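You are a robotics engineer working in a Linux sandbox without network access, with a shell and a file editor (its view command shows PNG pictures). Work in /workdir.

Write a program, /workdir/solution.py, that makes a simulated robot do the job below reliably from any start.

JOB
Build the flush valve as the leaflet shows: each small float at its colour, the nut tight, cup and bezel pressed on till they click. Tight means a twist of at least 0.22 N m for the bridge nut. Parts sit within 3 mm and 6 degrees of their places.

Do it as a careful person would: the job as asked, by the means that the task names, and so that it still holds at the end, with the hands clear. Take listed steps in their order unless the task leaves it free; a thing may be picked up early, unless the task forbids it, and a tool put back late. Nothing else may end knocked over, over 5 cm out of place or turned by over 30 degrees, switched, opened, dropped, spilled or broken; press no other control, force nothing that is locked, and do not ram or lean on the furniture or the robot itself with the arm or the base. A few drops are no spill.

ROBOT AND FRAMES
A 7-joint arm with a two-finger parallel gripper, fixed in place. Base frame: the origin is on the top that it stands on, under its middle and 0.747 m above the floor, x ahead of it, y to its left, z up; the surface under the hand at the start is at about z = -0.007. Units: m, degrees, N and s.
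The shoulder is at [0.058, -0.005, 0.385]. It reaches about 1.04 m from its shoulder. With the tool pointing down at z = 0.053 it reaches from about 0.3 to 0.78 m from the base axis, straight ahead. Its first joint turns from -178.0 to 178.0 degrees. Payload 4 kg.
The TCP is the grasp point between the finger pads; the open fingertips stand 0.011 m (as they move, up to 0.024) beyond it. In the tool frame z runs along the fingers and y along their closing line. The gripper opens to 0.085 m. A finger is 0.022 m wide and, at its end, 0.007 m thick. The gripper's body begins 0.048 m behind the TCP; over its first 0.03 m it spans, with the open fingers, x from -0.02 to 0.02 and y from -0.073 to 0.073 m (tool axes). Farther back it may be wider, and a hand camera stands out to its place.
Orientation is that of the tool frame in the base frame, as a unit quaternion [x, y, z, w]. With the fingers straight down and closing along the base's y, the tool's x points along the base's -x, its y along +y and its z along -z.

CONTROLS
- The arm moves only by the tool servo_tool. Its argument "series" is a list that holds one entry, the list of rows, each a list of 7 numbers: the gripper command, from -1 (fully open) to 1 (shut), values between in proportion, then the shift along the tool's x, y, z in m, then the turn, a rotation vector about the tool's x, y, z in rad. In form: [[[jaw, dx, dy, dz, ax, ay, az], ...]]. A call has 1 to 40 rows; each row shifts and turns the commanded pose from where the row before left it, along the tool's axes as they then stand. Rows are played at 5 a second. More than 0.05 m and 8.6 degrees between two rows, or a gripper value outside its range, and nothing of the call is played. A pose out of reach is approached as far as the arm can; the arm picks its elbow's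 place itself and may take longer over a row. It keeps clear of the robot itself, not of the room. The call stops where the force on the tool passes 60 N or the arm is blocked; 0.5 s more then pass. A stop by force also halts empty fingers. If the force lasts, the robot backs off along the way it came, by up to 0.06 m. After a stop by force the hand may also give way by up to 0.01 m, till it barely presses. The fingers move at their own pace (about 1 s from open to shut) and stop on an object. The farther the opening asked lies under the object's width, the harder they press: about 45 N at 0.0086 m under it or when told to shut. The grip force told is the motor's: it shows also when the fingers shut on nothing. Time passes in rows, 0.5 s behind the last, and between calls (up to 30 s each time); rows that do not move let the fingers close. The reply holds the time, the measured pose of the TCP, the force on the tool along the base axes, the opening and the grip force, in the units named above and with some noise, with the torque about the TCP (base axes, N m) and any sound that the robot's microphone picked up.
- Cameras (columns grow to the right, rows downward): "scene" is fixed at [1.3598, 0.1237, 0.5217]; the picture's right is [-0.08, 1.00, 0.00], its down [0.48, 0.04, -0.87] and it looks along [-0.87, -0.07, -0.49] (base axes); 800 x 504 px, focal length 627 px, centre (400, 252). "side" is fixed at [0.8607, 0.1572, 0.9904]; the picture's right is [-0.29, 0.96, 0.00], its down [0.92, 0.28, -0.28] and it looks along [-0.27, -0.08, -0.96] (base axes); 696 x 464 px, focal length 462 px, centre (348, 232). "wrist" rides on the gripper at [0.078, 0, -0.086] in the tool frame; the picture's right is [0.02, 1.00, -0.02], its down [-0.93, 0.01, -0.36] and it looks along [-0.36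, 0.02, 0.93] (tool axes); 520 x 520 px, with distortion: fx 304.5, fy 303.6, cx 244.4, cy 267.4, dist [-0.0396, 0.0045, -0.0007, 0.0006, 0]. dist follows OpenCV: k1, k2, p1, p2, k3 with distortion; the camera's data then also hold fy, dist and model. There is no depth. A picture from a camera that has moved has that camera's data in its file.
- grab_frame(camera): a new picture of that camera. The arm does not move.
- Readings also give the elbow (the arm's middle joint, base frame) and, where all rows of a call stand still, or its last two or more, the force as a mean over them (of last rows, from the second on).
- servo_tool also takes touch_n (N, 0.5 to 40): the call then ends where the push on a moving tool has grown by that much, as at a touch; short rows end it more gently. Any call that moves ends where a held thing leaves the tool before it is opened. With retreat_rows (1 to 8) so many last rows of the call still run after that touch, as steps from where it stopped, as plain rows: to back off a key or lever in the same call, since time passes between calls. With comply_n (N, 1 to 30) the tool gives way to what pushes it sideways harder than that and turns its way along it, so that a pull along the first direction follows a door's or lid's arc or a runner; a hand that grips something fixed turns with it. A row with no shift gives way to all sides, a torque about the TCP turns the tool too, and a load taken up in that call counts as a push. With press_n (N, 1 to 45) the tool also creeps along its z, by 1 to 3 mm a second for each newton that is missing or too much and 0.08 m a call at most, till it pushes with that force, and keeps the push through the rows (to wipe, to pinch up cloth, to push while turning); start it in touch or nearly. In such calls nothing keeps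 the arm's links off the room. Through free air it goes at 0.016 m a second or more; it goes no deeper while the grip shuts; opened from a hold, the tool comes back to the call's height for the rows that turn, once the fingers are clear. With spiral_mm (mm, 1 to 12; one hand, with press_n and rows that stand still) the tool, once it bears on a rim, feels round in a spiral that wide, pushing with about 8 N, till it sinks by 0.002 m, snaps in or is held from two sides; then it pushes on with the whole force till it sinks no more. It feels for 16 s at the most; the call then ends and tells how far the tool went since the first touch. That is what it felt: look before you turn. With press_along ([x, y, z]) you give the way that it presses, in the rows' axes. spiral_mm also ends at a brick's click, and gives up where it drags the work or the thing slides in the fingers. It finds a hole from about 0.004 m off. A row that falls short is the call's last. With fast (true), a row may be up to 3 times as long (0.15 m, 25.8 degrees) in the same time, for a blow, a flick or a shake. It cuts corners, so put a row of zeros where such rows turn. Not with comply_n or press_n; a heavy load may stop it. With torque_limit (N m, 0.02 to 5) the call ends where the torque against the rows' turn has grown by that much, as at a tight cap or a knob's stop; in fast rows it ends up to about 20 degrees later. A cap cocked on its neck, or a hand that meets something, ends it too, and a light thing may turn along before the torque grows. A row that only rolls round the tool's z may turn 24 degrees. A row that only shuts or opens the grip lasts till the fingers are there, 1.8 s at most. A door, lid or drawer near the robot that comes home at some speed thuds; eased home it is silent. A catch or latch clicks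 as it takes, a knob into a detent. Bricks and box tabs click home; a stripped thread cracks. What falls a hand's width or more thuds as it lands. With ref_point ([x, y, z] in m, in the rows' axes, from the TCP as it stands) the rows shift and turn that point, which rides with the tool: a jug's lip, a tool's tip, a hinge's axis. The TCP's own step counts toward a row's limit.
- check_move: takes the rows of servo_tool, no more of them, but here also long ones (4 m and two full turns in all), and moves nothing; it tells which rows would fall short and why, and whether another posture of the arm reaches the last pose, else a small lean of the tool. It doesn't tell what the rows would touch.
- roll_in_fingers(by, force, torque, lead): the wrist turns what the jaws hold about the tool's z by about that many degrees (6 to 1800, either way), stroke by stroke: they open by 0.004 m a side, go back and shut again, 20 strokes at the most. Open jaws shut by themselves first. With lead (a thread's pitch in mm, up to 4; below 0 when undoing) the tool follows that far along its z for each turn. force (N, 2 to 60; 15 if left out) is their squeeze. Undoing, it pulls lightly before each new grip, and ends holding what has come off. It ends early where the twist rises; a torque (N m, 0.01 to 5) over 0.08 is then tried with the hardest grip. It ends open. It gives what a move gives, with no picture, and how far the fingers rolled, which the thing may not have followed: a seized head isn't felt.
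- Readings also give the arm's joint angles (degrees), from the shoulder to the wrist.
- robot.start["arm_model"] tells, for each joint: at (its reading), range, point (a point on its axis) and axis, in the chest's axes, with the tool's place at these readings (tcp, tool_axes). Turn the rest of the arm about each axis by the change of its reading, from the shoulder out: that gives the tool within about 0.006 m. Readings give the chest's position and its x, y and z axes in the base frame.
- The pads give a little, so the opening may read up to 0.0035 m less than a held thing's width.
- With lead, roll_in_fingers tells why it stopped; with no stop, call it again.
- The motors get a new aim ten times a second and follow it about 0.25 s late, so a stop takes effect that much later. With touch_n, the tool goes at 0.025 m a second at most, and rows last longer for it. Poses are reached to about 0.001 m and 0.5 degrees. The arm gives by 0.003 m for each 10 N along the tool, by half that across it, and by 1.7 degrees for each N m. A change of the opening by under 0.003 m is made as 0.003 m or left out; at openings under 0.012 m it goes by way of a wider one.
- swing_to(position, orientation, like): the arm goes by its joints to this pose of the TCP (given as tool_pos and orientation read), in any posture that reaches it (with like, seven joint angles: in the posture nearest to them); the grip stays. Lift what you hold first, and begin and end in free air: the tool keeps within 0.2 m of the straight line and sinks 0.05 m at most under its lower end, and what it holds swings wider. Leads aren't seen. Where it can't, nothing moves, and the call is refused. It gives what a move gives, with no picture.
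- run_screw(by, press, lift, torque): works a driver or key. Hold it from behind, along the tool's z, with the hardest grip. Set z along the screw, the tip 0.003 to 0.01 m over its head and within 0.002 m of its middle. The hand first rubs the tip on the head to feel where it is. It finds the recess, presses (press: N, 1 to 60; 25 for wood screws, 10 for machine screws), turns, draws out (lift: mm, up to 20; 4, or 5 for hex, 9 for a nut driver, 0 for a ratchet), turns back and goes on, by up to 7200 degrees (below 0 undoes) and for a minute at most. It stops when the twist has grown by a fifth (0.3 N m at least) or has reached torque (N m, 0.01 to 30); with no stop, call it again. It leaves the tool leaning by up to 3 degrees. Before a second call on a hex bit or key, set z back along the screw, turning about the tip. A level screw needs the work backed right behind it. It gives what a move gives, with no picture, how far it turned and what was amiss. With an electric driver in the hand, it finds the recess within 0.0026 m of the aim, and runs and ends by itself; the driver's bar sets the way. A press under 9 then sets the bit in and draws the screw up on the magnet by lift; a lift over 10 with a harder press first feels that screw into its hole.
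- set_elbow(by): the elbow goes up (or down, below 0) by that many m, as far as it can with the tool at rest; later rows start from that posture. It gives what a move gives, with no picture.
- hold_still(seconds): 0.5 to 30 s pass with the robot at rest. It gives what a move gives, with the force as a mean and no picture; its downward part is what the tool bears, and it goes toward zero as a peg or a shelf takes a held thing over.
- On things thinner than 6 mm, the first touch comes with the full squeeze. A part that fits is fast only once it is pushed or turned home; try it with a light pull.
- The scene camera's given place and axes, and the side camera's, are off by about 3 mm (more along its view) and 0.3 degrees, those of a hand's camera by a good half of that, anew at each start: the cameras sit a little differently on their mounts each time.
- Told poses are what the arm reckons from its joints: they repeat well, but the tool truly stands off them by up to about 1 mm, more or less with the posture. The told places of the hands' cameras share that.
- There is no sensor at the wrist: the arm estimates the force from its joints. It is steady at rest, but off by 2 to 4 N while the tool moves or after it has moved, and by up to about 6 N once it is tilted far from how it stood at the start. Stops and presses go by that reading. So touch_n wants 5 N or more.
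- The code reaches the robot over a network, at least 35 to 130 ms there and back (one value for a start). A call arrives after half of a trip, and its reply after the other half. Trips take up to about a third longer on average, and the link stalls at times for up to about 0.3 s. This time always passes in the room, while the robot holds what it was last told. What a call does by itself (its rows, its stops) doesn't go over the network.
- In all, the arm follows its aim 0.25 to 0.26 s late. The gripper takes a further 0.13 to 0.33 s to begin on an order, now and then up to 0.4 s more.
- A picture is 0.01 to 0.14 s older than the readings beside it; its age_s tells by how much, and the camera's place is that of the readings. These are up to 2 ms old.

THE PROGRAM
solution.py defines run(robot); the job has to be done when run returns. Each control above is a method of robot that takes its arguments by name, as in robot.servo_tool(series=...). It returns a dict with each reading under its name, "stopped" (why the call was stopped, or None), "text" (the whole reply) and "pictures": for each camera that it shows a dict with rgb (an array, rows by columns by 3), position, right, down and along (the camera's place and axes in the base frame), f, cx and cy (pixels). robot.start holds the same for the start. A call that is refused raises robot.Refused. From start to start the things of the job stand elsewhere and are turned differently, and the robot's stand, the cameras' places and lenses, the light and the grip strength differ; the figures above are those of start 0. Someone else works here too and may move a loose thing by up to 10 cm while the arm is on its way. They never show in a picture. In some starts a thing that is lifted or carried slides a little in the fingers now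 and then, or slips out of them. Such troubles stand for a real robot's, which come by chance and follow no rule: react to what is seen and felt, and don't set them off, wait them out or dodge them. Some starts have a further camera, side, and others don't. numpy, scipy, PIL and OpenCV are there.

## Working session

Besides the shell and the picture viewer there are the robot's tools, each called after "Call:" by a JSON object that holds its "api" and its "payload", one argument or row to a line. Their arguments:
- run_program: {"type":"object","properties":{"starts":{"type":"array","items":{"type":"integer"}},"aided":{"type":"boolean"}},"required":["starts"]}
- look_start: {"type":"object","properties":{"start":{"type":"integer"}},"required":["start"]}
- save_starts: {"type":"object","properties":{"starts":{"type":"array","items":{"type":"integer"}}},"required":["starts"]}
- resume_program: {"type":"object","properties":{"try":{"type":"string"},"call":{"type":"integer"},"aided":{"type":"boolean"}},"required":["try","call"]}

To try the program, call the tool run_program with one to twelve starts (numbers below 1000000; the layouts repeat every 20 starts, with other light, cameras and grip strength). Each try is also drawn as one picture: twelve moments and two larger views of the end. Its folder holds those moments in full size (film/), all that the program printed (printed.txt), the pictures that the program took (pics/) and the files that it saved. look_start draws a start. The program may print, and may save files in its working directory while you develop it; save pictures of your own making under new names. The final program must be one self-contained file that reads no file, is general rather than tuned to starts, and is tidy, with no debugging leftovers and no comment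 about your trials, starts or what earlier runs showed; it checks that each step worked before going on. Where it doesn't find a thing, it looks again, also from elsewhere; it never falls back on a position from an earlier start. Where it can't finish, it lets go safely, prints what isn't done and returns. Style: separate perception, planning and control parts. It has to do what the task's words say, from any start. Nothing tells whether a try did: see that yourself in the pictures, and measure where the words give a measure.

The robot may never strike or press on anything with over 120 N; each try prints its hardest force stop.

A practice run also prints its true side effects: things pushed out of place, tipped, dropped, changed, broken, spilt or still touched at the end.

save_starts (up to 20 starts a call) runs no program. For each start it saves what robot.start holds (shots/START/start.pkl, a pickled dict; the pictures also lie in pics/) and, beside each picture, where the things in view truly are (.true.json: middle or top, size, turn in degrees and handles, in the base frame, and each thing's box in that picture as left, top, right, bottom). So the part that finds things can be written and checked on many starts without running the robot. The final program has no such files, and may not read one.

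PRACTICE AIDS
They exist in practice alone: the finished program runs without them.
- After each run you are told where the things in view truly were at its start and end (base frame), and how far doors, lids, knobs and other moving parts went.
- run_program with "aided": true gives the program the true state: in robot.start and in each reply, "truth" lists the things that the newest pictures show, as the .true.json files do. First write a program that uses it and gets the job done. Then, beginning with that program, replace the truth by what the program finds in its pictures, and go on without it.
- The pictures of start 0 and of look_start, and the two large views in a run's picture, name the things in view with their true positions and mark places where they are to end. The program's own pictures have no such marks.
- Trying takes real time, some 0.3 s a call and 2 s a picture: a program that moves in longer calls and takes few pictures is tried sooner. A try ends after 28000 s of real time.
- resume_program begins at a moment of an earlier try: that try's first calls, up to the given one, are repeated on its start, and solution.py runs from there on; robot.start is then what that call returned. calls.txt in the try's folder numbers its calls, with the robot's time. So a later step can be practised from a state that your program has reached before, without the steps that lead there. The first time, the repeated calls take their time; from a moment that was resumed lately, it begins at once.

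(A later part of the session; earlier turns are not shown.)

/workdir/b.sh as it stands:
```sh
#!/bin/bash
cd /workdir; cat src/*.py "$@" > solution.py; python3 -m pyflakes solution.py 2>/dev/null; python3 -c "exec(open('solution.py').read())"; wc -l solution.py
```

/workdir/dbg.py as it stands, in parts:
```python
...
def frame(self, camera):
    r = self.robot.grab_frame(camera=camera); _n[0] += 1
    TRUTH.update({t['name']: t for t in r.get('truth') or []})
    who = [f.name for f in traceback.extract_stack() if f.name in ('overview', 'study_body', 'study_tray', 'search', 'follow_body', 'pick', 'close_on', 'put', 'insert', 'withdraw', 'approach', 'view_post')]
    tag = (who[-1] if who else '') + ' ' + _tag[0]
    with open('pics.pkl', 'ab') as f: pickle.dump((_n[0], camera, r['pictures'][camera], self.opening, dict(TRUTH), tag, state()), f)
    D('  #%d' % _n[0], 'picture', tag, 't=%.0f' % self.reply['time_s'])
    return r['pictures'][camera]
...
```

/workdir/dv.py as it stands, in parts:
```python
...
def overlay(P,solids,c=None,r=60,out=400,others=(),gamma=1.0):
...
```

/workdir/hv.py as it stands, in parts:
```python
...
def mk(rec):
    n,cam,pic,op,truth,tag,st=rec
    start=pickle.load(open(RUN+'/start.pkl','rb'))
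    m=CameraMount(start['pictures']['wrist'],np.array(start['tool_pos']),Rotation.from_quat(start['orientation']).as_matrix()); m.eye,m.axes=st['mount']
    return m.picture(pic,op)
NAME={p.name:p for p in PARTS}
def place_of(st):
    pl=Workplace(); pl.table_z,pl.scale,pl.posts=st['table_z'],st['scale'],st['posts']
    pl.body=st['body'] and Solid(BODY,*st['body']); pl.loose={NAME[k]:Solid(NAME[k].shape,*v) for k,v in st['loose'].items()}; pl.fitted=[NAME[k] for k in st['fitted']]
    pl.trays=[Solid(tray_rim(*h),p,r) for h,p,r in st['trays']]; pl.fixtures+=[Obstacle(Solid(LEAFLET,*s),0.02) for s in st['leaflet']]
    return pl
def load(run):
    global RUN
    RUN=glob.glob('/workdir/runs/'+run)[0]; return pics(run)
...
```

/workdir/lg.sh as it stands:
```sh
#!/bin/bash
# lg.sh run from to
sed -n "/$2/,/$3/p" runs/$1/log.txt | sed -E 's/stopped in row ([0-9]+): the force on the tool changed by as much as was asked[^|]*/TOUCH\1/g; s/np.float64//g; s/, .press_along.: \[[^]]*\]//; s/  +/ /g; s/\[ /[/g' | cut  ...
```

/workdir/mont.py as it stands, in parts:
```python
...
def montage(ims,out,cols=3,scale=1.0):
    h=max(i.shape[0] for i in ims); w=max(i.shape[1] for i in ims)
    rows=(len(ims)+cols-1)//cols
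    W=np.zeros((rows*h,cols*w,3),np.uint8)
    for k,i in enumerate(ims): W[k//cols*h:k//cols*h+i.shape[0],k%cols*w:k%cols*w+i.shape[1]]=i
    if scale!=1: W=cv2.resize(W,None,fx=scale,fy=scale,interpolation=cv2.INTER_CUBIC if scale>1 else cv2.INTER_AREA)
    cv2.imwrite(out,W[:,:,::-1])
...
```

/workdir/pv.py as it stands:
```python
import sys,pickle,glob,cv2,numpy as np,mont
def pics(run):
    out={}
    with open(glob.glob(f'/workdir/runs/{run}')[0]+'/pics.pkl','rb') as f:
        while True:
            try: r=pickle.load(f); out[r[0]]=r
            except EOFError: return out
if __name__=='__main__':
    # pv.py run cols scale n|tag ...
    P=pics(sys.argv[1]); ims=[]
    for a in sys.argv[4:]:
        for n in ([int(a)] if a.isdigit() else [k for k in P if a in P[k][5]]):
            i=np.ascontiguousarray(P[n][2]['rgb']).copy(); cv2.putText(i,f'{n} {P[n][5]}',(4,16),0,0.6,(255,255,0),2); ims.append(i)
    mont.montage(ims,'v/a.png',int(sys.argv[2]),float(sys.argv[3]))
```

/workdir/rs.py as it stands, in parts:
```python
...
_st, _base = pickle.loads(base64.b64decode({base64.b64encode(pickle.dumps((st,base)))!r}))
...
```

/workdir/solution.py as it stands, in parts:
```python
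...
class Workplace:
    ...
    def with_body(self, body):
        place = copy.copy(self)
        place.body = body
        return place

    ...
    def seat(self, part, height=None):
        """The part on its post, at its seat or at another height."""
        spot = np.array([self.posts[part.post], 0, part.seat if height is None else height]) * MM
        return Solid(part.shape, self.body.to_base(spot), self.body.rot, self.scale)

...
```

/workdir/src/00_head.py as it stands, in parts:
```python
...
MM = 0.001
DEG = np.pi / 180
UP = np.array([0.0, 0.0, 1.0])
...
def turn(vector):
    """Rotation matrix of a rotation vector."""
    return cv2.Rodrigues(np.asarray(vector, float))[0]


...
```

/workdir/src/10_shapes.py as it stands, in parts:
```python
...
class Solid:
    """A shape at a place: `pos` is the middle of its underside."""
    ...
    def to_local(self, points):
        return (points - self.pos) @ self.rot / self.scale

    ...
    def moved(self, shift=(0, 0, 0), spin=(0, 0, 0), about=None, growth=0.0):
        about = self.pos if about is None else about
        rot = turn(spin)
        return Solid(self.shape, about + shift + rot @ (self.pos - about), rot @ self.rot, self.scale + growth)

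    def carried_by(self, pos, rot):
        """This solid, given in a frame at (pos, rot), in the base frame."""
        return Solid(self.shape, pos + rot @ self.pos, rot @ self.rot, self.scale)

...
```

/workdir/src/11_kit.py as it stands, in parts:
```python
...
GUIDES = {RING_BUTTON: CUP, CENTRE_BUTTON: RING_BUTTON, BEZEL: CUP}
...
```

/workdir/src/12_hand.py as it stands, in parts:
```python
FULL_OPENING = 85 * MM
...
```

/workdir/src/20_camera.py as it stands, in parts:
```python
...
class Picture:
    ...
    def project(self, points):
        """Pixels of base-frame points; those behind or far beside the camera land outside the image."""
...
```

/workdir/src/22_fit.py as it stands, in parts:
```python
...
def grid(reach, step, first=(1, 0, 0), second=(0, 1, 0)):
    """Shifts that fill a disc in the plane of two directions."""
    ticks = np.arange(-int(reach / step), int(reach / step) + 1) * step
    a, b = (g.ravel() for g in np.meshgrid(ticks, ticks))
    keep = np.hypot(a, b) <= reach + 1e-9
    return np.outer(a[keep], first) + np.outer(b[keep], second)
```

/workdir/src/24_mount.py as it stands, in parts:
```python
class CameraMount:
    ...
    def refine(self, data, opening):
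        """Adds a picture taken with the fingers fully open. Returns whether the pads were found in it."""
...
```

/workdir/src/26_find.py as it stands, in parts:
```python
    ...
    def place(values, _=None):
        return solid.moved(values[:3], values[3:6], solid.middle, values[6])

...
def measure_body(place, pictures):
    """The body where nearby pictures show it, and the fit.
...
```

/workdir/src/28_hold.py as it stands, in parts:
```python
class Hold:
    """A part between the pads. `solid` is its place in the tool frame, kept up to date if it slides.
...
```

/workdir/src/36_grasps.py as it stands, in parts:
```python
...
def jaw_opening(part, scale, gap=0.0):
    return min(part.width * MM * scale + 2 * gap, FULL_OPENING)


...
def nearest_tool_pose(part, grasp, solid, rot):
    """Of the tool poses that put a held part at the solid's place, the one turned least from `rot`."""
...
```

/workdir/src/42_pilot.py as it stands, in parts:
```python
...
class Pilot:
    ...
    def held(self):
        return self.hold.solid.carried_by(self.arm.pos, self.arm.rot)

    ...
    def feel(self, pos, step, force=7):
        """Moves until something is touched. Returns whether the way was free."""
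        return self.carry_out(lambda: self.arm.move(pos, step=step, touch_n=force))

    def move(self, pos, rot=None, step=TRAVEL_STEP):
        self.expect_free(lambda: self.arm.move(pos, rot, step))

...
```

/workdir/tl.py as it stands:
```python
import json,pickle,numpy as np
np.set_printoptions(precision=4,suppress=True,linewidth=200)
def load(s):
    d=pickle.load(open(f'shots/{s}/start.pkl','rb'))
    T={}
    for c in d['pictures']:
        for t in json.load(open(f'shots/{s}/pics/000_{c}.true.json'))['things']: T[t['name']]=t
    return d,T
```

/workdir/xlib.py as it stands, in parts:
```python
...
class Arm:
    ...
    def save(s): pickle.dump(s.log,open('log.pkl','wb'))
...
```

```bash
cd /workdir && for r in 019_start1 019_start17; do ./lg.sh $r '===== ring button' '===== centre' 150 | grep -E "^felt|^hold|touch_n=6" | sed -E 's/Mz [-0-9.]+ //; s/stopped in row.*TOUCH.*/TOUCH/; s/servo touch_n=6 //; s/e \[0. 0. 0.\]//; s/hold True sup//' | tr '\n' ' ' | sed 's/felt/\nfelt/g'; echo; done; cat dv.py; python3 pv.py 019_start1 3 1.0 453 455 470
```

```text
 0.85/0.85 TRUE d[0.2 0.2 0.2] tilt 0  0.88/0.85 TRUE d[0.8 -0.2 -0.1] tilt 0  0.80/0.85 TRUE d[0.3 -0.3 -0.1] tilt 0 
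felt True part at [-0.1 0.1 192. ]  0.91/0.85 TRUE d[0.3 0.2 -0.6] tilt 0  #468 p [514.8 -108.8 212.7]  F [-0.3 -0.2 1.5] w 36.5/23 TOUCH 
felt False part at [0.1 0.2 185.6]  0.80/0.85 TRUE d[-0. 0.1 0.1] tilt 0  #472 p [514.9 -108.8 213. ]  F [0.4 -0.9 1.7] w 36.5/23 TOUCH 
felt False part at [-0. 0.1 186. ]  0.81/0.85 TRUE d[-0.1 -0.1 0.1] tilt 1  #477 p [514.8 -108.4 212.9]  F [-0.1 -0.6 2. ] w 36.5/23 TOUCH 
felt False part at [0.4 0.1 185.9]  0.79/0.85 TRUE d[0.3 -0.2 0.1] tilt 1  #489 p [515.3 -108. 212.9]  F [-0.3 -1.3 2.3] w 36.5/23 TOUCH 
felt False part at [0.9 -0.5 185.9]  0.75/0.85 TRUE d[-0. -0.6 -0.2] tilt 1  #501 p [514.4 -108.7 212.9]  F [1. -0.3 1.9] w 36.5/23 TOUCH 
felt False part at [0.2 0.6 185.9]  0.79/0.85 TRUE d[0.4 0.1 0. ] tilt 1  #511 p [515. -108.4 213. ]  F [0. 0.7 2.3] w 36.5/23 TOUCH 
felt False part at [0.5 -0.1 186. ]  0.77/0.85 TRUE d[-0.2 -0.2 0. ] tilt 1  #515 p [514.8 -109.2 212.6]  F [-0.6 0.6 1.5] w 36.5/23 TOUCH 
felt False part at [-0.2 0.2 185.5]  0.75/0.85 TRUE d[0.1 -0.2 0. ] tilt 1  #527 p [514.9 -108.7 212.7]  F [-0.6 -0.5 0.9] w 36.5/23 TOUCH 
felt False part at [0.2 0. 185.6]  0.79/0.85 TRUE d[0.2 -0. 0.3] tilt 1  #539 p [515.5 -109. 212.7]  F [-0.4 -1.1 1.3] w 36.5/23 TOUCH 
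felt False part at [-0.1 -0.6 185.6]  0.73/0.85 TRUE d[0.1 0.6 -0.6] tilt 1  #549 p [516.5 -108.9 212.8]  F [-0.2 -1.4 1.5] w 36.5/23 TOUCH 
felt False part at [-0.1 -1.7 185.8]  0.72/0.85 TRUE d[0.5 0.4 0.2] tilt 1  #553 p [513.9 -108.6 212.9]  F [-0.2 -1.1 2.1] w 36.5/23 TOUCH 
felt False part at [0.4 1.1 185.9]  0.78/0.85 TRUE d[0.1 0.3 0. ] tilt 1  #565 p [515.5 -108.1 212.7]  F [-0.3 -1.9 0.9] w 36.5/23 TOUCH 
felt False part at [0.8 -0.7 185.6]  0.75/0.85 TRUE d[0.4 0.6 -0.1] tilt 1  #569 p [514.5 -109.7 212.8]  F [-0.7 -2.1 1.3] w 36.5/24 TOUCH 
felt False part at [-0.8 0.5 185.8]  0.78/0.85 TRUE d[0.6 0.4 0. ] tilt 1  #573 p [514.7 -107.8 212.7]  F [-0.8 -1.5 1.9] w 36.5/24 TOUCH 
felt False part at [1.2 0.2 185.6]  0.77/0.85 TRUE d[-0.4 0.3 0.2] tilt 1  #585 p [515.6 -109.7 209.2] e [-0.2 0.2 -0.5] F [-1.3 -1.4 2.2] w 36.5/23  
felt True part at [-0.9 -0.6 181.9] 
felt True part at [-1.1 -0.5 174.1] 
 0.84/0.75 TRUE d[-0.5 -0.4 0.2] tilt 0  0.91/0.75 TRUE d[-0.3 0.2 0.4] tilt 0  0.75/0.75 TRUE d[-0.2 0.4 0.6] tilt 0 
felt True part at [0.7 -0.3 190.9]  0.83/0.75 TRUE d[-0.6 -0.2 0.4] tilt 0  #415 p [554.3 53.5 219.1]  F [2.6 0.6 1.8] w 38.5/34 TOUCH 
felt False part at [1.1 -0.7 185.5]  0.81/0.75 TRUE d[-0.6 0. -0.1] tilt 1  #419 p [554.2 53.3 219. ]  F [0.9 2.1 0.7] w 38.5/34 TOUCH 
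felt False part at [1. -0.4 185.4]  0.79/0.75 TRUE d[-0. -0.1 -0. ] tilt 1  #428 p [553.9 52.4 218.1]  F [1.9 1.3 4.7] w 38.5/26  
felt True part at [0.4 -0. 184.4] 
felt False part at [-2. -0.4 181.9]  0.74/0.75 TRUE d[-1.1 0.8 0.6] tilt 11  #434 p [554.1 53.4 218.2]  F [0.2 1.4 0.7] w 38.5/26 TOUCH 
felt False part at [1.2 -0.7 184.6]  0.57/0.75 TRUE d[-1.7 0.9 0.4] tilt 11  #446 p [553.5 53. 218.1]  F [0.1 1. 1.3] w 38.5/26 TOUCH 
felt False part at [0.8 0. 184.5]  0.58/0.75 TRUE d[-1.5 1.1 0.7] tilt 11  #458 p [553.7 53.7 218.4]  F [1. 1.3 1.5] w 38.5/26 TOUCH 
felt False part at [1.6 -0.5 184.8]  0.57/0.75 TRUE d[-1.3 1.5 0.4] tilt 11  #470 p [553.3 52.9 217.8]  F [0.8 2.5 0.7] w 38.5/25 TOUCH 
felt False part at [1. 0.3 184.2]  0.55/0.75 TRUE d[-1.4 1.7 0.9] tilt 12  #481 p [553.8 53.1 218.2]  F [3. 0.6 -0.2] w 38.5/25 TOUCH 
felt False part at [1.1 -0.3 184.6]  0.57/0.75 TRUE d[-1.7 0.9 1. ] tilt 12  #489 p [554.4 52.3 218. ]  F [2.1 0.5 -0.4] w 38.5/26 TOUCH 
felt False part at [0. -0.8 184.4]  0.62/0.75 TRUE d[-1.4 1.7 1.3] tilt 12  #501 p [555.3 53.2 219.1]  F [1.4 2.6 0.6] w 38.5/25 TOUCH 
felt False part at [0.6 -1.9 185.5]  0.69/0.75 SLID [0.25 -0.14 0.23] -0.1 TRUE d[-2. 1.1 0.6] tilt 12  #505 p [553. 52.9 218.1]  F [1.2 1.3 2. ] w 38.1/25 TOUCH 
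felt False part at [1.1 0.3 184.7]  0.65/0.75 TRUE d[-2.1 1.2 -0.1] tilt 12  #509 p [554.1 53.9 219. ]  F [0. 0.9 1.9] w 38.1/25 TOUCH 
felt False part at [1.4 -1.1 185.6]  0.68/0.75 TRUE d[-1.1 1.4 -0.4] tilt 12  #516 p [553.7 52.1 217.5]  F [2.1 0.7 2.5] w 38.1/25  
felt True part at [-0.2 -0.3 184.1] 
felt False part at [-0.1 -0.4 184.1]  0.66/0.75 TRUE d[-1.6 1. 0.2] tilt 13  #529 p [553.2 54.2 219.1]  F [2.3 -0.3 1.5] w 38.1/25 TOUCH 
felt False part at [1.8 0.1 185.7]  0.67/0.75 TRUE d[-1.5 1.4 -0.2] tilt 13  #539 p [554.3 51.6 217.1] e [-0.1 -0.2 1. ] F [0.7 0.2 4.1] w 38.1/25  
felt True part at [-1. 0.2 183.7] 
felt False part at [-1.3 0.2 183.3] 
felt False part at [164. 46.7 7.7]  0.78/0.80 TRUE d[-0.2 -0.2 0.4] tilt 0  0.88/0.80 TRUE d[-0. -0.7 0.3] tilt 0  0.79/0.80 TRUE d[-0.8 -0.1 0.4] tilt 0 
felt True part at [0.3 -0.8 192. ]  0.80/0.80 TRUE d[-0.1 0.5 0.7] tilt 0  #579 p [554.9 51.8 217.3] e [0.6 -0. 0.4] F [0.2 2.1 1.5] w 38.5/26  
felt True part at [0. -0.3 183.3] 
felt True part at [0.2 -0.6 176.8] 
import glob,pickle,mont
from tl import *
for _f in sorted(glob.glob('/workdir/src/*.py')): exec(compile(open(_f).read(),_f,'exec'))
def overlay(P,solids,c=None,r=60,out=400,others=(),gamma=1.0):
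    if c is None: c=P.project(solids[0].middle)
    c=np.array(c,float); k=out/(2*r)
    M=np.array([[k,0,out/2-c[0]*k],[0,k,out/2-c[1]*k]])
    im=cv2.warpAffine(P.rgb,M,(out,out),flags=cv2.INTER_CUBIC)
    if gamma!=1: im=(255*(im/255)**gamma).astype(np.uint8)
    for s in solids:
        _,_,px,n,w=visible_edges(s,P,others)
        for u,ww in zip(px,w):
            cv2.circle(im,tuple(np.round((M@np.r_[u,1])*16).astype(int)),14,(255,0,255) if ww>0.3 else (0,255,255),-1,cv2.LINE_AA,4)
    return im
```

View /workdir/v/a.png

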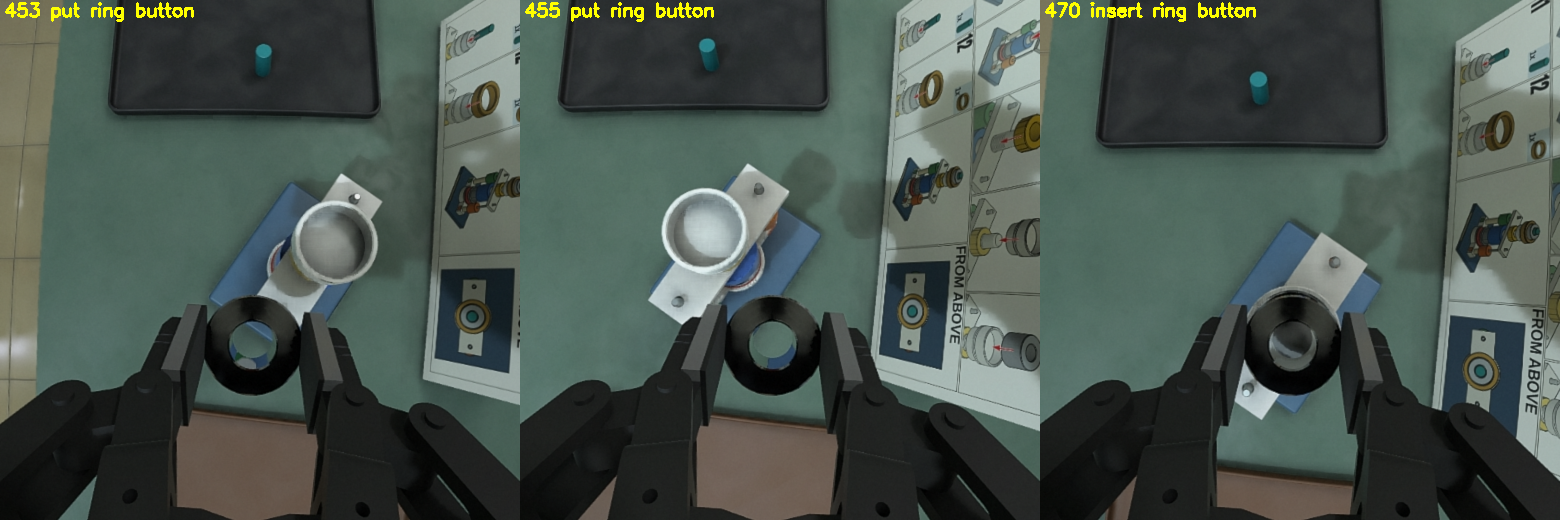

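```bash
cd /workdir && cat src/20_camera.py src/22_fit.py src/24_mount.py; cat > g1.py <<'E'
import sys
from hv import *
import hv
R=load(sys.argv[1]); part=NAME[sys.argv[2]]; ks=[k for k in R if R[k][5] in ('put '+part.name,'insert '+part.name)][:3]
P=[mk(R[k]) for k in ks]; st=R[ks[-1]][6]; pl=place_of(st); h=st['hold']
for p in P: p.held=Solid(part.shape,*h[1]).carried_by(p.hand.pos,p.hand.rot)
body,_=measure_body(pl,P); g0=pl.with_body(body).seat(GUIDES[part]); others=[pl.seat(o) for o in pl.fitted if o is not GUIDES[part]]
for S in ([0],[1],[2],[0,1],[0,1,2]):
  for hh in (0.5*MM,3*MM):
    g,fit=refine(g0,[P[i] for i in S],others,across=MM,height=hh); print(S,hh,(body.to_local(g.pos)/MM).round(2),round(fit.support,2),round(fit.shown))
print([ (body.to_local(p.eye)/MM).round() for p in P])
g,fit=refine(g0,P,others,across=MM)
ims=[overlay(p,[g],c=p.project(g.top),r=70,out=500) for p in P]+[overlay(P[2],[P[2].held],c=P[2].project(g.top),r=70,out=500,gamma=0.5)]
k=max(k for k in R if k<ks[0] and R[k][5].startswith('close_on')); p=mk(R[k]); ims.append(overlay(p,[Solid(part.shape,*h[1]).carried_by(p.hand.pos,p.hand.rot)],r=70,out=500,gamma=0.5))
ims.append(overlay(P[0],[P[0].held],r=70,out=500,gamma=0.5))
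mont.montage(ims,'v/a.png',3,1)
E
python3 g1.py 019_start17 'ring button'; python3 g1.py 019_start1 'ring button'
```

```text
# ======================================================================================================
# Perception
# ======================================================================================================

class Picture:
    """One image with the camera that took it; `axes` holds right, down and along as rows."""

    def __init__(self, data):
        self.rgb = np.asarray(data["rgb"], np.uint8)
        self.eye = np.array(data["position"], float)
        self.axes = np.array([data["right"], data["down"], data["along"]], float)
        self.focal = np.array([data["f"], data.get("fy", data["f"])], float)
        self.centre = np.array([data["cx"], data["cy"]], float) - PIXEL_SHIFT
        self.lens = np.array(data.get("dist", np.zeros(5)), float)
        self.size = np.array(self.rgb.shape[1::-1])
        self.hand = self.held = None
        self.smooth = cv2.GaussianBlur(self.rgb.astype(np.float32), (0, 0), 0.7)

    def project(self, points):
        """Pixels of base-frame points; those behind or far beside the camera land outside the image."""
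        local = (points - self.eye) @ self.axes.T
        depth = np.maximum(local[..., 2], 1e-4)
        x, y = local[..., 0] / depth, local[..., 1] / depth
        k1, k2, p1, p2, k3 = self.lens
        xc, yc = np.clip(x, -2, 2), np.clip(y, -2, 2)
        r2 = np.minimum(x * x + y * y, 2.2)
        gain = 1 + r2 * (k1 + r2 * (k2 + r2 * k3))
        u = x * gain + 2 * p1 * xc * yc + p2 * (r2 + 2 * xc * xc)
        v = y * gain + 2 * p2 * xc * yc + p1 * (r2 + 2 * yc * yc)
        return np.clip(np.stack([u, v], -1), -20, 20) * self.focal + self.centre

    def rays(self, pixels):
        """Base-frame directions of the lines of sight through pixels."""
        matrix = np.array([[self.focal[0], 0, self.centre[0]], [0, self.focal[1], self.centre[1]], [0, 0, 1]])
        flat = cv2.undistortPoints(np.asarray(pixels, float).reshape(-1, 1, 2), matrix, self.lens)[:, 0]
        return np.c_[flat, np.ones(len(flat))] @ self.axes

    def on_level(self, pixels, z):
        """Where the lines of sight through pixels meet the level plane at height z."""
        rays = self.rays(pixels)
        return self.eye + rays * ((z - self.eye[2]) / np.minimum(rays[:, 2:], -0.05))

    def inside(self, pixels, border=3):
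        return ((pixels >= border) & (pixels <= self.size - 1 - border)).all(-1)

    def shows(self, points, solids=(), border=3):
        """Which points lie in the image with neither the hand nor one of the solids before them."""
        seen = self.inside(self.project(points), border)
        for solid in filter(None, [self.hand, self.held, *solids]):
            if seen.any():
                seen[seen] = ~solid.hides(points[seen], self.eye)
        return seen

    @cached_property
    def clear(self):
        """An image that is 1 where neither the hand nor the picture's border is near, and 0 elsewhere."""
        pixels = np.stack(np.meshgrid(*(np.arange(1.5, size, 4) for size in self.size)), -1)
        seen = self.shows(self.eye + 0.5 * self.rays(pixels)).reshape(pixels.shape[:2])
        return cv2.erode(cv2.resize(seen.astype(np.float32), tuple(self.size)), np.ones((5, 5)))

    def colours(self, pixels):
        return sample(self.smooth, pixels)

    def contrast(self, pixels, normals):
        """Size of the colour step across each pixel along its normal, with the step along the edge taken off."""
        across = self.colours(pixels + normals) - self.colours(pixels - normals)
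        tangents = normals[..., ::-1] * (1, -1)
        along = self.colours(pixels + tangents) - self.colours(pixels - tangents)
        return np.maximum(np.linalg.norm(across, axis=-1) - 1.5 * np.linalg.norm(along, axis=-1), 0)


def sample(image, pixels):
    """Bilinear lookup for any array of pixels."""
    flat = np.asarray(pixels, np.float32).reshape(-1, 2)
    grid = np.zeros((len(flat) // 1024 + 1, 1024, 2), np.float32)
    grid.reshape(-1, 2)[:len(flat)] = flat
    values = cv2.remap(image, grid, None, cv2.INTER_LINEAR, borderMode=cv2.BORDER_REPLICATE)
    return values.reshape(-1, *image.shape[2:])[:len(flat)].reshape(*np.shape(pixels)[:-1], *image.shape[2:])


def image_edges(solid, picture, local, tangents):
    """Pixels of a solid's edge points, the edges' normals there and how many pixels a metre of edge covers."""
    pixels = picture.project(solid.to_base(local))
    along = (picture.project(solid.to_base(local + tangents * 1e-4)) - pixels) / 1e-4
    return pixels, unit(along[:, ::-1] * (1, -1)), np.linalg.norm(along, axis=1)


def visible_edges(solid, picture, others=()):
    """The solid's edge points that the picture shows, with their tangents, pixels, normals and weights.

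    Points that lie so near another edge that the two blur into one get little weight.
    """
    local, tangents, numbers = solid.shape.outline(solid.to_local(picture.eye))
    seen = picture.shows(solid.to_base(local), others)
    local, tangents, numbers = local[seen], tangents[seen], numbers[seen]
    pixels, normals, stretch = image_edges(solid, picture, local, tangents)
    weights = np.ones(len(local))
    if len(local) > 1:
        weights = np.clip(stretch / np.percentile(stretch, 75), 0, 1)
        pairs = cKDTree(pixels).query_pairs(5.0, output_type="ndarray")
        a, b = np.r_[pairs, pairs[:, ::-1]].T
        gap = np.abs(((pixels[a] - pixels[b]) * normals[a]).sum(1))
        crowded = (numbers[a] != numbers[b]) & (np.abs((normals[a] * normals[b]).sum(1)) > 0.9)
        weights[np.unique(a[crowded & (gap > 0.6) & (gap < 2.6)])] *= 0.25
    return local, tangents, pixels, normals, weights


def find_edges(picture, pixels, normals, reach):
    """Offset along each normal to the best nearby colour step, and how clear that step is (0 to 1)."""
    steps = np.arange(-reach - 0.5, reach + 0.6, 0.5)
    spots = pixels[:, None] + steps[:, None] * normals[:, None]
    normal, tangent = normals[:, None], (normals[:, ::-1] * (1, -1))[:, None]
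    change = sum(picture.colours(spots + k * tangent + 0.75 * normal)
                 - picture.colours(spots + k * tangent - 0.75 * normal) for k in (-1, 0, 1))
    size = np.linalg.norm(change, axis=-1) / 3
    left, middle, right = size[:, :-2], size[:, 1:-1], size[:, 2:]
    merit = np.sqrt(middle) * ((middle >= left) & (middle > right)) * np.exp(-0.5 * (steps[1:-1] / reach) ** 2)
    rows, best = np.arange(len(pixels)), merit.argmax(1)
    left, middle, right = left[rows, best], middle[rows, best], right[rows, best]
    offset = steps[1:-1][best] + np.clip(0.25 * (right - left) / np.maximum(2 * middle - left - right, 1e-6), -0.3, 0.3)
    return offset, np.clip((middle - 4) / 14, 0, 1) * (merit[rows, best] > 0)


@dataclass
class Fit:
    values: np.ndarray
    spread: np.ndarray
    support: float
    shown: float


def fit_edges(place, spread, pictures, others=(), reaches=(4, 3, 2, 1.5)):
    """Fits place(values, picture) -> Solid to the pictures' edges, from zeros with the given prior spread.

    `support` is the share of the visible outline that lies on an edge, `shown` how much outline was visible.
    """
    spread = np.asarray(spread, float)
    values, identity = np.zeros(len(spread)), np.eye(len(spread))
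    result = Fit(values, spread, 0.0, 0.0)
    for reach in reaches:
        found = []
        for picture in pictures:
            local, _, pixels, normals, weights = visible_edges(place(values * spread, picture), picture, others)
            if len(local) > 5:
                nudged = [picture.project(place((values + 0.01 * e) * spread, picture).to_base(local)) for e in identity]
                slopes = np.stack([((n - pixels) * normals).sum(1) / 0.01 for n in nudged], 1)
                found.append((slopes, weights, *find_edges(picture, pixels, normals, reach)))
        if not found:
            return Fit(values * spread, spread, 0.0, 0.0)
        slopes, weights, offsets, clearness = (np.concatenate(column) for column in zip(*found))
        step = np.zeros(len(spread))
        for softness in reach * np.array([1.0, 0.6, 0.4, 0.3, 0.3]):
            trust = weights * clearness / (1 + ((offsets - slopes @ step) / softness) ** 2) ** 2
            normal = slopes.T @ (slopes * trust[:, None]) + identity
            step = np.linalg.solve(normal, slopes.T @ (trust * offsets) - values)
        values = values + step
        on_edge = (np.abs(offsets - slopes @ step) < 0.9) * np.minimum(3 * clearness, 1)
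        result = Fit(values * spread, np.sqrt(np.diag(np.linalg.inv(normal))) * spread,
                     float(weights @ on_edge / weights.sum()), float(weights.sum()))
    return result


def edge_scores(solid, picture, shifts, others=()):
    """How well the solid's outline lies on the picture's edges (0 to 1) for each of many small shifts."""
    local, _, _, normals, weights = visible_edges(solid, picture, others)
    if len(local) < 10:
        return np.zeros(len(shifts))
    keep = slice(None, None, 1 + len(local) // 200)
    pixels = picture.project(solid.to_base(local[keep]) + np.asarray(shifts)[:, None])
    contrast = picture.contrast(pixels, normals[keep]) * picture.inside(pixels)
    return contrast / (contrast + 15) @ weights[keep] / weights[keep].sum()


def grid(reach, step, first=(1, 0, 0), second=(0, 1, 0)):
    """Shifts that fill a disc in the plane of two directions."""
    ticks = np.arange(-int(reach / step), int(reach / step) + 1) * step
    a, b = (g.ravel() for g in np.meshgrid(ticks, ticks))
    keep = np.hypot(a, b) <= reach + 1e-9
    return np.outer(a[keep], first) + np.outer(b[keep], second)


class CameraMount:
    """Where the hand's camera truly sits, found from how it sees the open finger pads."""

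    def __init__(self, data, tool_pos, tool_rot):
        picture = Picture(data)
        self.told_eye = tool_rot.T @ (picture.eye - tool_pos)
        self.told_axes = picture.axes @ tool_rot
        self.eye, self.axes = self.told_eye, self.told_axes
        self.samples, self.blank = [], picture

    def refine(self, data, opening):
        """Adds a picture taken with the fingers fully open. Returns whether the pads were found in it."""
        picture = Picture(data)
        picture.eye, picture.axes = self.told_eye, self.told_axes
        pads = Solid(pad_outline(opening), np.zeros(3))
        sideways = grid(4 * MM, 0.4 * MM, *picture.axes[:2])
        shifts = np.vstack([sideways + picture.axes[2] * depth for depth in np.arange(-8.4, 8.5, 0.7) * MM])
        pads = pads.moved(shifts[edge_scores(pads, picture, shifts).argmax()])
        fit = fit_edges(lambda v, _: pads.moved(v[:3], v[3:]), [3 * MM] * 3 + [0.2 * DEG] * 3, [picture],
                        reaches=(2, 1.5, 1.5))
        if fit.support < 0.75:
            return False
        self.samples.append(np.r_[pads.pos + fit.values[:3], fit.values[3:]])
        shift, spin = np.split(np.median(self.samples, 0), 2)
        self.eye, self.axes = turn(spin).T @ (self.told_eye - shift), self.told_axes @ turn(spin)
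        return True

    def picture(self, data, opening):
        """The picture with its camera corrected, and with the hand that covers part of it."""
        picture = Picture(data)
        tool_rot = turn(turn_vector(picture.axes.T @ self.told_axes))
        tool_pos = picture.eye - tool_rot @ self.told_eye
        picture.eye, picture.axes = tool_pos + tool_rot @ self.eye, self.axes @ tool_rot.T
        picture.hand = Solid(Shape(boxes=finger_boxes(opening) + [PALM_BOX]), tool_pos, tool_rot)
        return picture

    def would_show(self, points, tool_pos, tool_rot, fingers):
        """Which points a picture from that tool pose would show clear of the fingers and of its border."""
        picture = copy.copy(self.blank)
        picture.eye, picture.axes = tool_pos + tool_rot @ self.eye, self.axes @ tool_rot.T
        picture.hand = Solid(fingers, tool_pos, tool_rot)
        return picture.shows(points, border=15)
[0] 0.0005 [  0.11  -0.2  156.18] 0.83 218
[0] 0.003 [ -0.16  -0.12 155.49] 0.82 217
[1] 0.0005 [  0.73  -0.71 155.93] 0.81 218
[1] 0.003 [  0.69  -1.01 155.15] 0.79 217
[2] 0.0005 [  0.99  -0.26 156.49] 0.86 21
[2] 0.003 [  0.96  -0.27 156.2 ] 0.86 21
[0, 1] 0.0005 [  0.57  -0.3  156.72] 0.66 436
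[0, 1] 0.003 [  0.58  -0.29 156.79] 0.67 437
[0, 1, 2] 0.0005 [  0.59  -0.28 156.73] 0.66 459
[0, 1, 2] 0.003 [  0.6   -0.27 156.8 ] 0.66 459
[array([ 52., -19., 356.]), array([ 10.,  52., 356.]), array([-13., -10., 341.])]
[0] 0.0005 [  0.03  -0.02 156.16] 0.88 213
[0] 0.003 [ -0.12   0.05 155.65] 0.87 213
[1] 0.0005 [  0.2   -0.03 155.88] 0.83 207
[1] 0.003 [  0.17  -0.3  155.09] 0.84 207
[2] 0.0005 [  0.91  -0.47 156.49] 0.77 22
[2] 0.003 [  0.86  -0.51 156.08] 0.77 22
[0, 1] 0.0005 [  0.12   0.02 156.02] 0.86 420
[0, 1] 0.003 [  0.11   0.02 155.93] 0.86 420
[0, 1, 2] 0.0005 [  0.12   0.01 156.01] 0.84 445
[0, 1, 2] 0.003 [  0.11   0.01 155.93] 0.84 445
[array([ 54., -22., 367.]), array([ 11.,  52., 367.]), array([-14., -11., 352.])]
```

View /workdir/v/a.png

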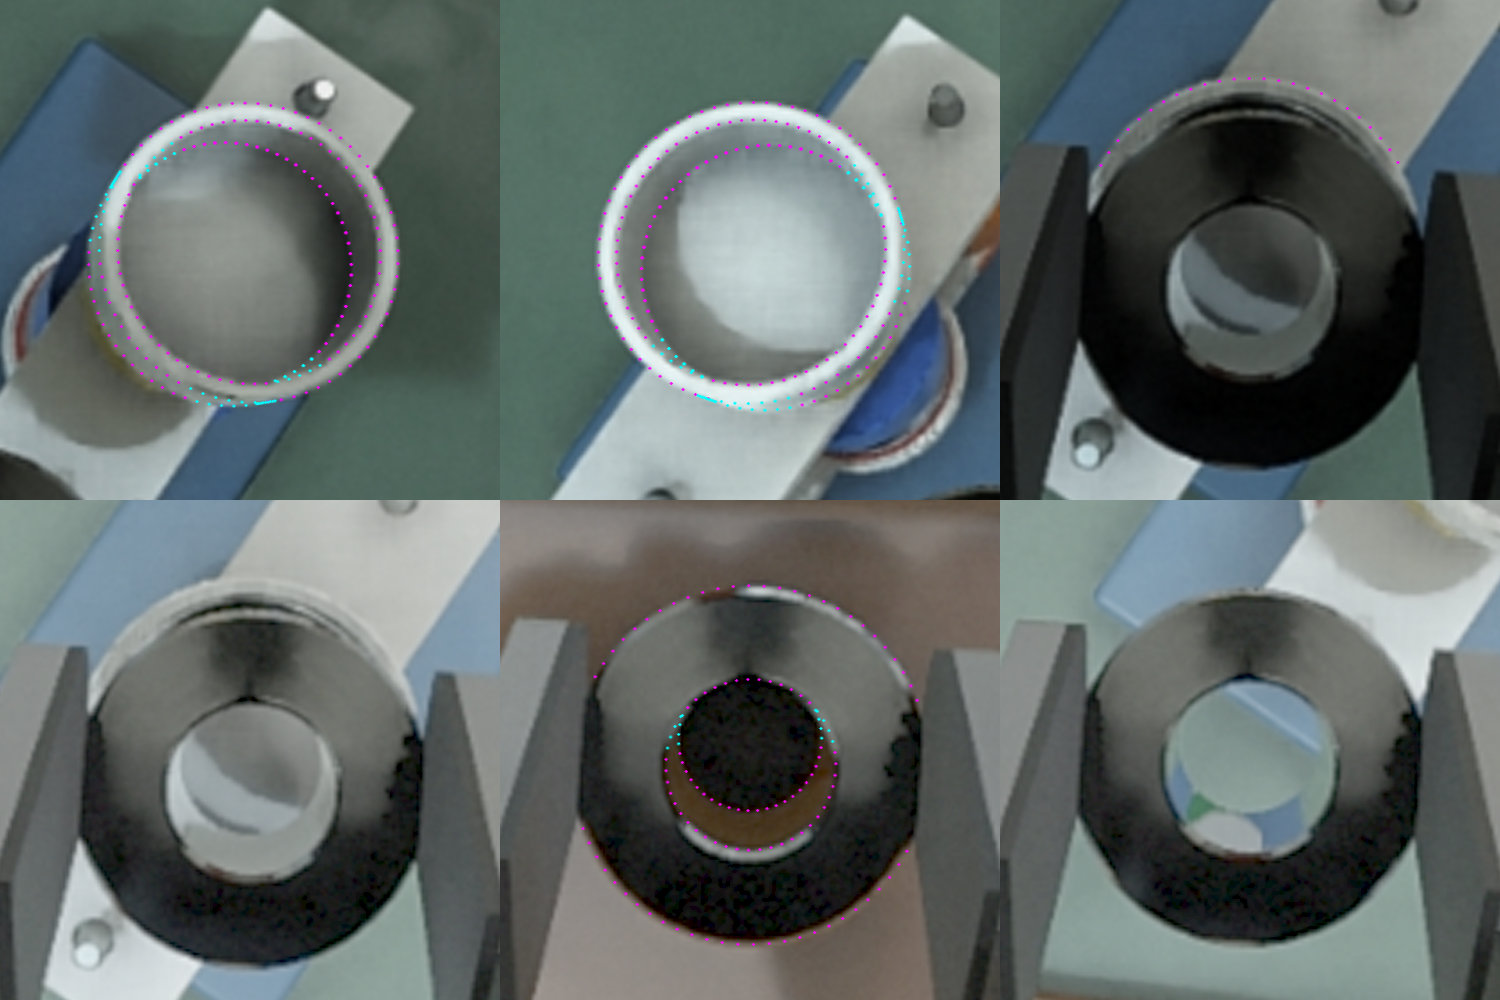

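```bash
cd /workdir && cat > /tmp/hold.py <<'E'
def restore_hold(f):
    h = _st['hold']; part = NAME[h[0]]; H = Hold.__new__(Hold); H.part, H.solid, H.looks, H.support = part, Solid(part.shape, *h[1]), Solid(part.shape, *h[2]), h[3]
    f.pilot.hold = H; f.arm.jaw = 1 - 2 * (jaw_opening(part, f.place.scale) - 7 * MM) / FULL_OPENING; return part
E
cat /tmp/hold.py > /tmp/x1.py; cp /tmp/hold.py xhold.py; cat >> /tmp/x1.py <<'E'
def before(f):
    arm, pilot, pl = f.arm, f.pilot, f.place; part = restore_hold(f); out = []
    rot0 = arm.aim_rot
    for yaw in (0, 11):
      for off in grid(1.7 * MM, 0.55 * MM):
        seat = pl.seat(part, part.entry + 2.5).moved(off + pl.body.rot @ (-0.4 * MM, -0.3 * MM, 0))
        pos, rot = nearest_tool_pose(part, pilot.hold.solid, seat, turn(UP * yaw * DEG) @ rot0)
        arm.move(pos, rot); ok = pilot.feel(pos - 6 * MM * UP, 0.8 * MM, 5)
        out.append((yaw, *(pl.body.to_local(pilot.held().pos) / MM), ok, pilot.held().lean / DEG)); arm.move(pos + 2 * MM * UP)
      arm.frame('wrist'); print(TRUTH[part.name], TRUTH['flush valve body'])
    np.save('map.npy', out)
    raise SystemExit
E
python3 rs.py 019_start1 470 1 /tmp/x1.py
```

```text
2060 solution.py
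```

Call:
{"api": "resume_program", "payload": {
  "try": "019_start1",
  "call": 458,
  "aided": true
}}

```text
start 1: the program ran to its end; ended at 1061 s after 178 calls; force stops 0; side effects: flush outer is still touched; picture: runs/022_start1/film.png
truly, at the start (base frame, m): flush valve body middle [0.519, -0.114, 0.077], turned -86.0 degrees; valve seal middle [0.841, -0.283, 0.009], turned 129.0 degrees; valve piston middle [0.754, -0.216, 0.015], turned -155.0 degrees; main float middle [0.343, 0.15, 0.022], turned 180.0 degrees; long float stop middle [0.513, 0.128, 0.024], turned 69.0 degrees; half flush float middle [0.683, -0.377, 0.016], turned 127.0 degrees; short float stop middle [0.693, -0.218, 0.012], turned -29.0 degrees; full flush float middle [0.611, -0.321, 0.016], turned 121.0 degrees; valve bridge middle [0.292, 0.029, 0.007], turned -56.0 degrees; ring button middle [0.445, 0.057, 0.015], turned 107.0 degrees; centre button middle [0.685, -0.269, 0.019], turned -165.0 degrees; bridge nut middle [0.367, 0.064, 0.009], turned -109.0 degrees; button cup middle [0.755, -0.353, 0.017], turned -2.0 degrees; button bezel middle [0.419, 0.208, 0.01], turned -131.0 degrees; flush valve leaflet middle [0.372, -0.338, 0.131], turned 122.0 degrees; float tray middle [0.735, -0.301, 0.005], turned 129.0 degrees
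truly, at the end (base frame, m): flush valve body middle [0.519, -0.114, 0.077], turned -86.0 degrees; valve seal middle [0.519, -0.114, 0.034], turned 61.0 degrees; valve piston middle [0.518, -0.114, 0.053], turned 138.0 degrees; main float middle [0.518, -0.114, 0.083], turned 139.0 degrees; long float stop middle [0.515, -0.068, 0.05], turned -61.0 degrees; half flush float middle [0.515, -0.068, 0.084], turned 71.0 degrees; short float stop middle [0.523, -0.161, 0.038], turned 99.0 degrees; full flush float middle [0.522, -0.161, 0.06], turned 174.0 degrees; valve bridge middle [0.519, -0.115, 0.116], turned -86.0 degrees; ring button middle [0.519, -0.112, 0.188], turned 122.0 degrees; centre button middle [0.685, -0.269, 0.019], turned -165.0 degrees; bridge nut middle [0.519, -0.114, 0.127], turned -96.0 degrees; button cup middle [0.519, -0.114, 0.158], turned 64.0 degrees; button bezel middle [0.419, 0.208, 0.01], turned -131.0 degrees; flush valve leaflet middle [0.372, -0.338, 0.131], turned 122.0 degrees; button tray middle [0.383, 0.109, 0.005], turned 121.0 degrees
{'name': 'ring button', 'centre': [0.518, -0.112, 0.188], 'size': [0.038, 0.038, 0.024], 'yaw': 111.0, 'tilt': 1, 'foot_top_z': [0.175, 0.2]} {'name': 'flush valve body', 'centre': [0.519, -0.114, 0.077], 'size': [0.149, 0.112, 0.156], 'yaw': -86.0, 'tilt': 0, 'foot_top_z': [-0.001, 0.155]}
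{'name': 'ring button', 'centre': [0.519, -0.112, 0.189], 'size': [0.038, 0.038, 0.024], 'yaw': 122.0, 'tilt': 3, 'foot_top_z': [0.176, 0.201]} {'name': 'flush valve body', 'centre': [0.519, -0.114, 0.077], 'size': [0.149, 0.112, 0.156], 'yaw': -86.0, 'tilt': 0, 'foot_top_z': [-0.001, 0.155]}
```

```bash
cd /workdir && cat > g2.py <<'E'
import numpy as np,cv2,sys
a=np.load(sys.argv[1]); ims=[]
for y in np.unique(a[:,0]):
    im=np.full((500,500,3),255,np.uint8)
    for k in range(-2,3): cv2.line(im,(250+k*80,0),(250+k*80,500),(200,200,200)); cv2.line(im,(0,250+k*80),(500,250+k*80),(200,200,200))
    for r in a[a[:,0]==y]:
        p=(int(250+r[1]*80),int(250-r[2]*80)); cv2.circle(im,p,5,(0,160,0) if r[4] else (0,0,255),-1); cv2.putText(im,'%.1f'%(r[3]-180),(p[0]+5,p[1]),0,0.35,(0,0,0))
    ims.append(im)
cv2.imwrite('v/a.png',np.hstack(ims))
E
python3 g2.py runs/022_start1/map.npy
```

```text
(no output)
```

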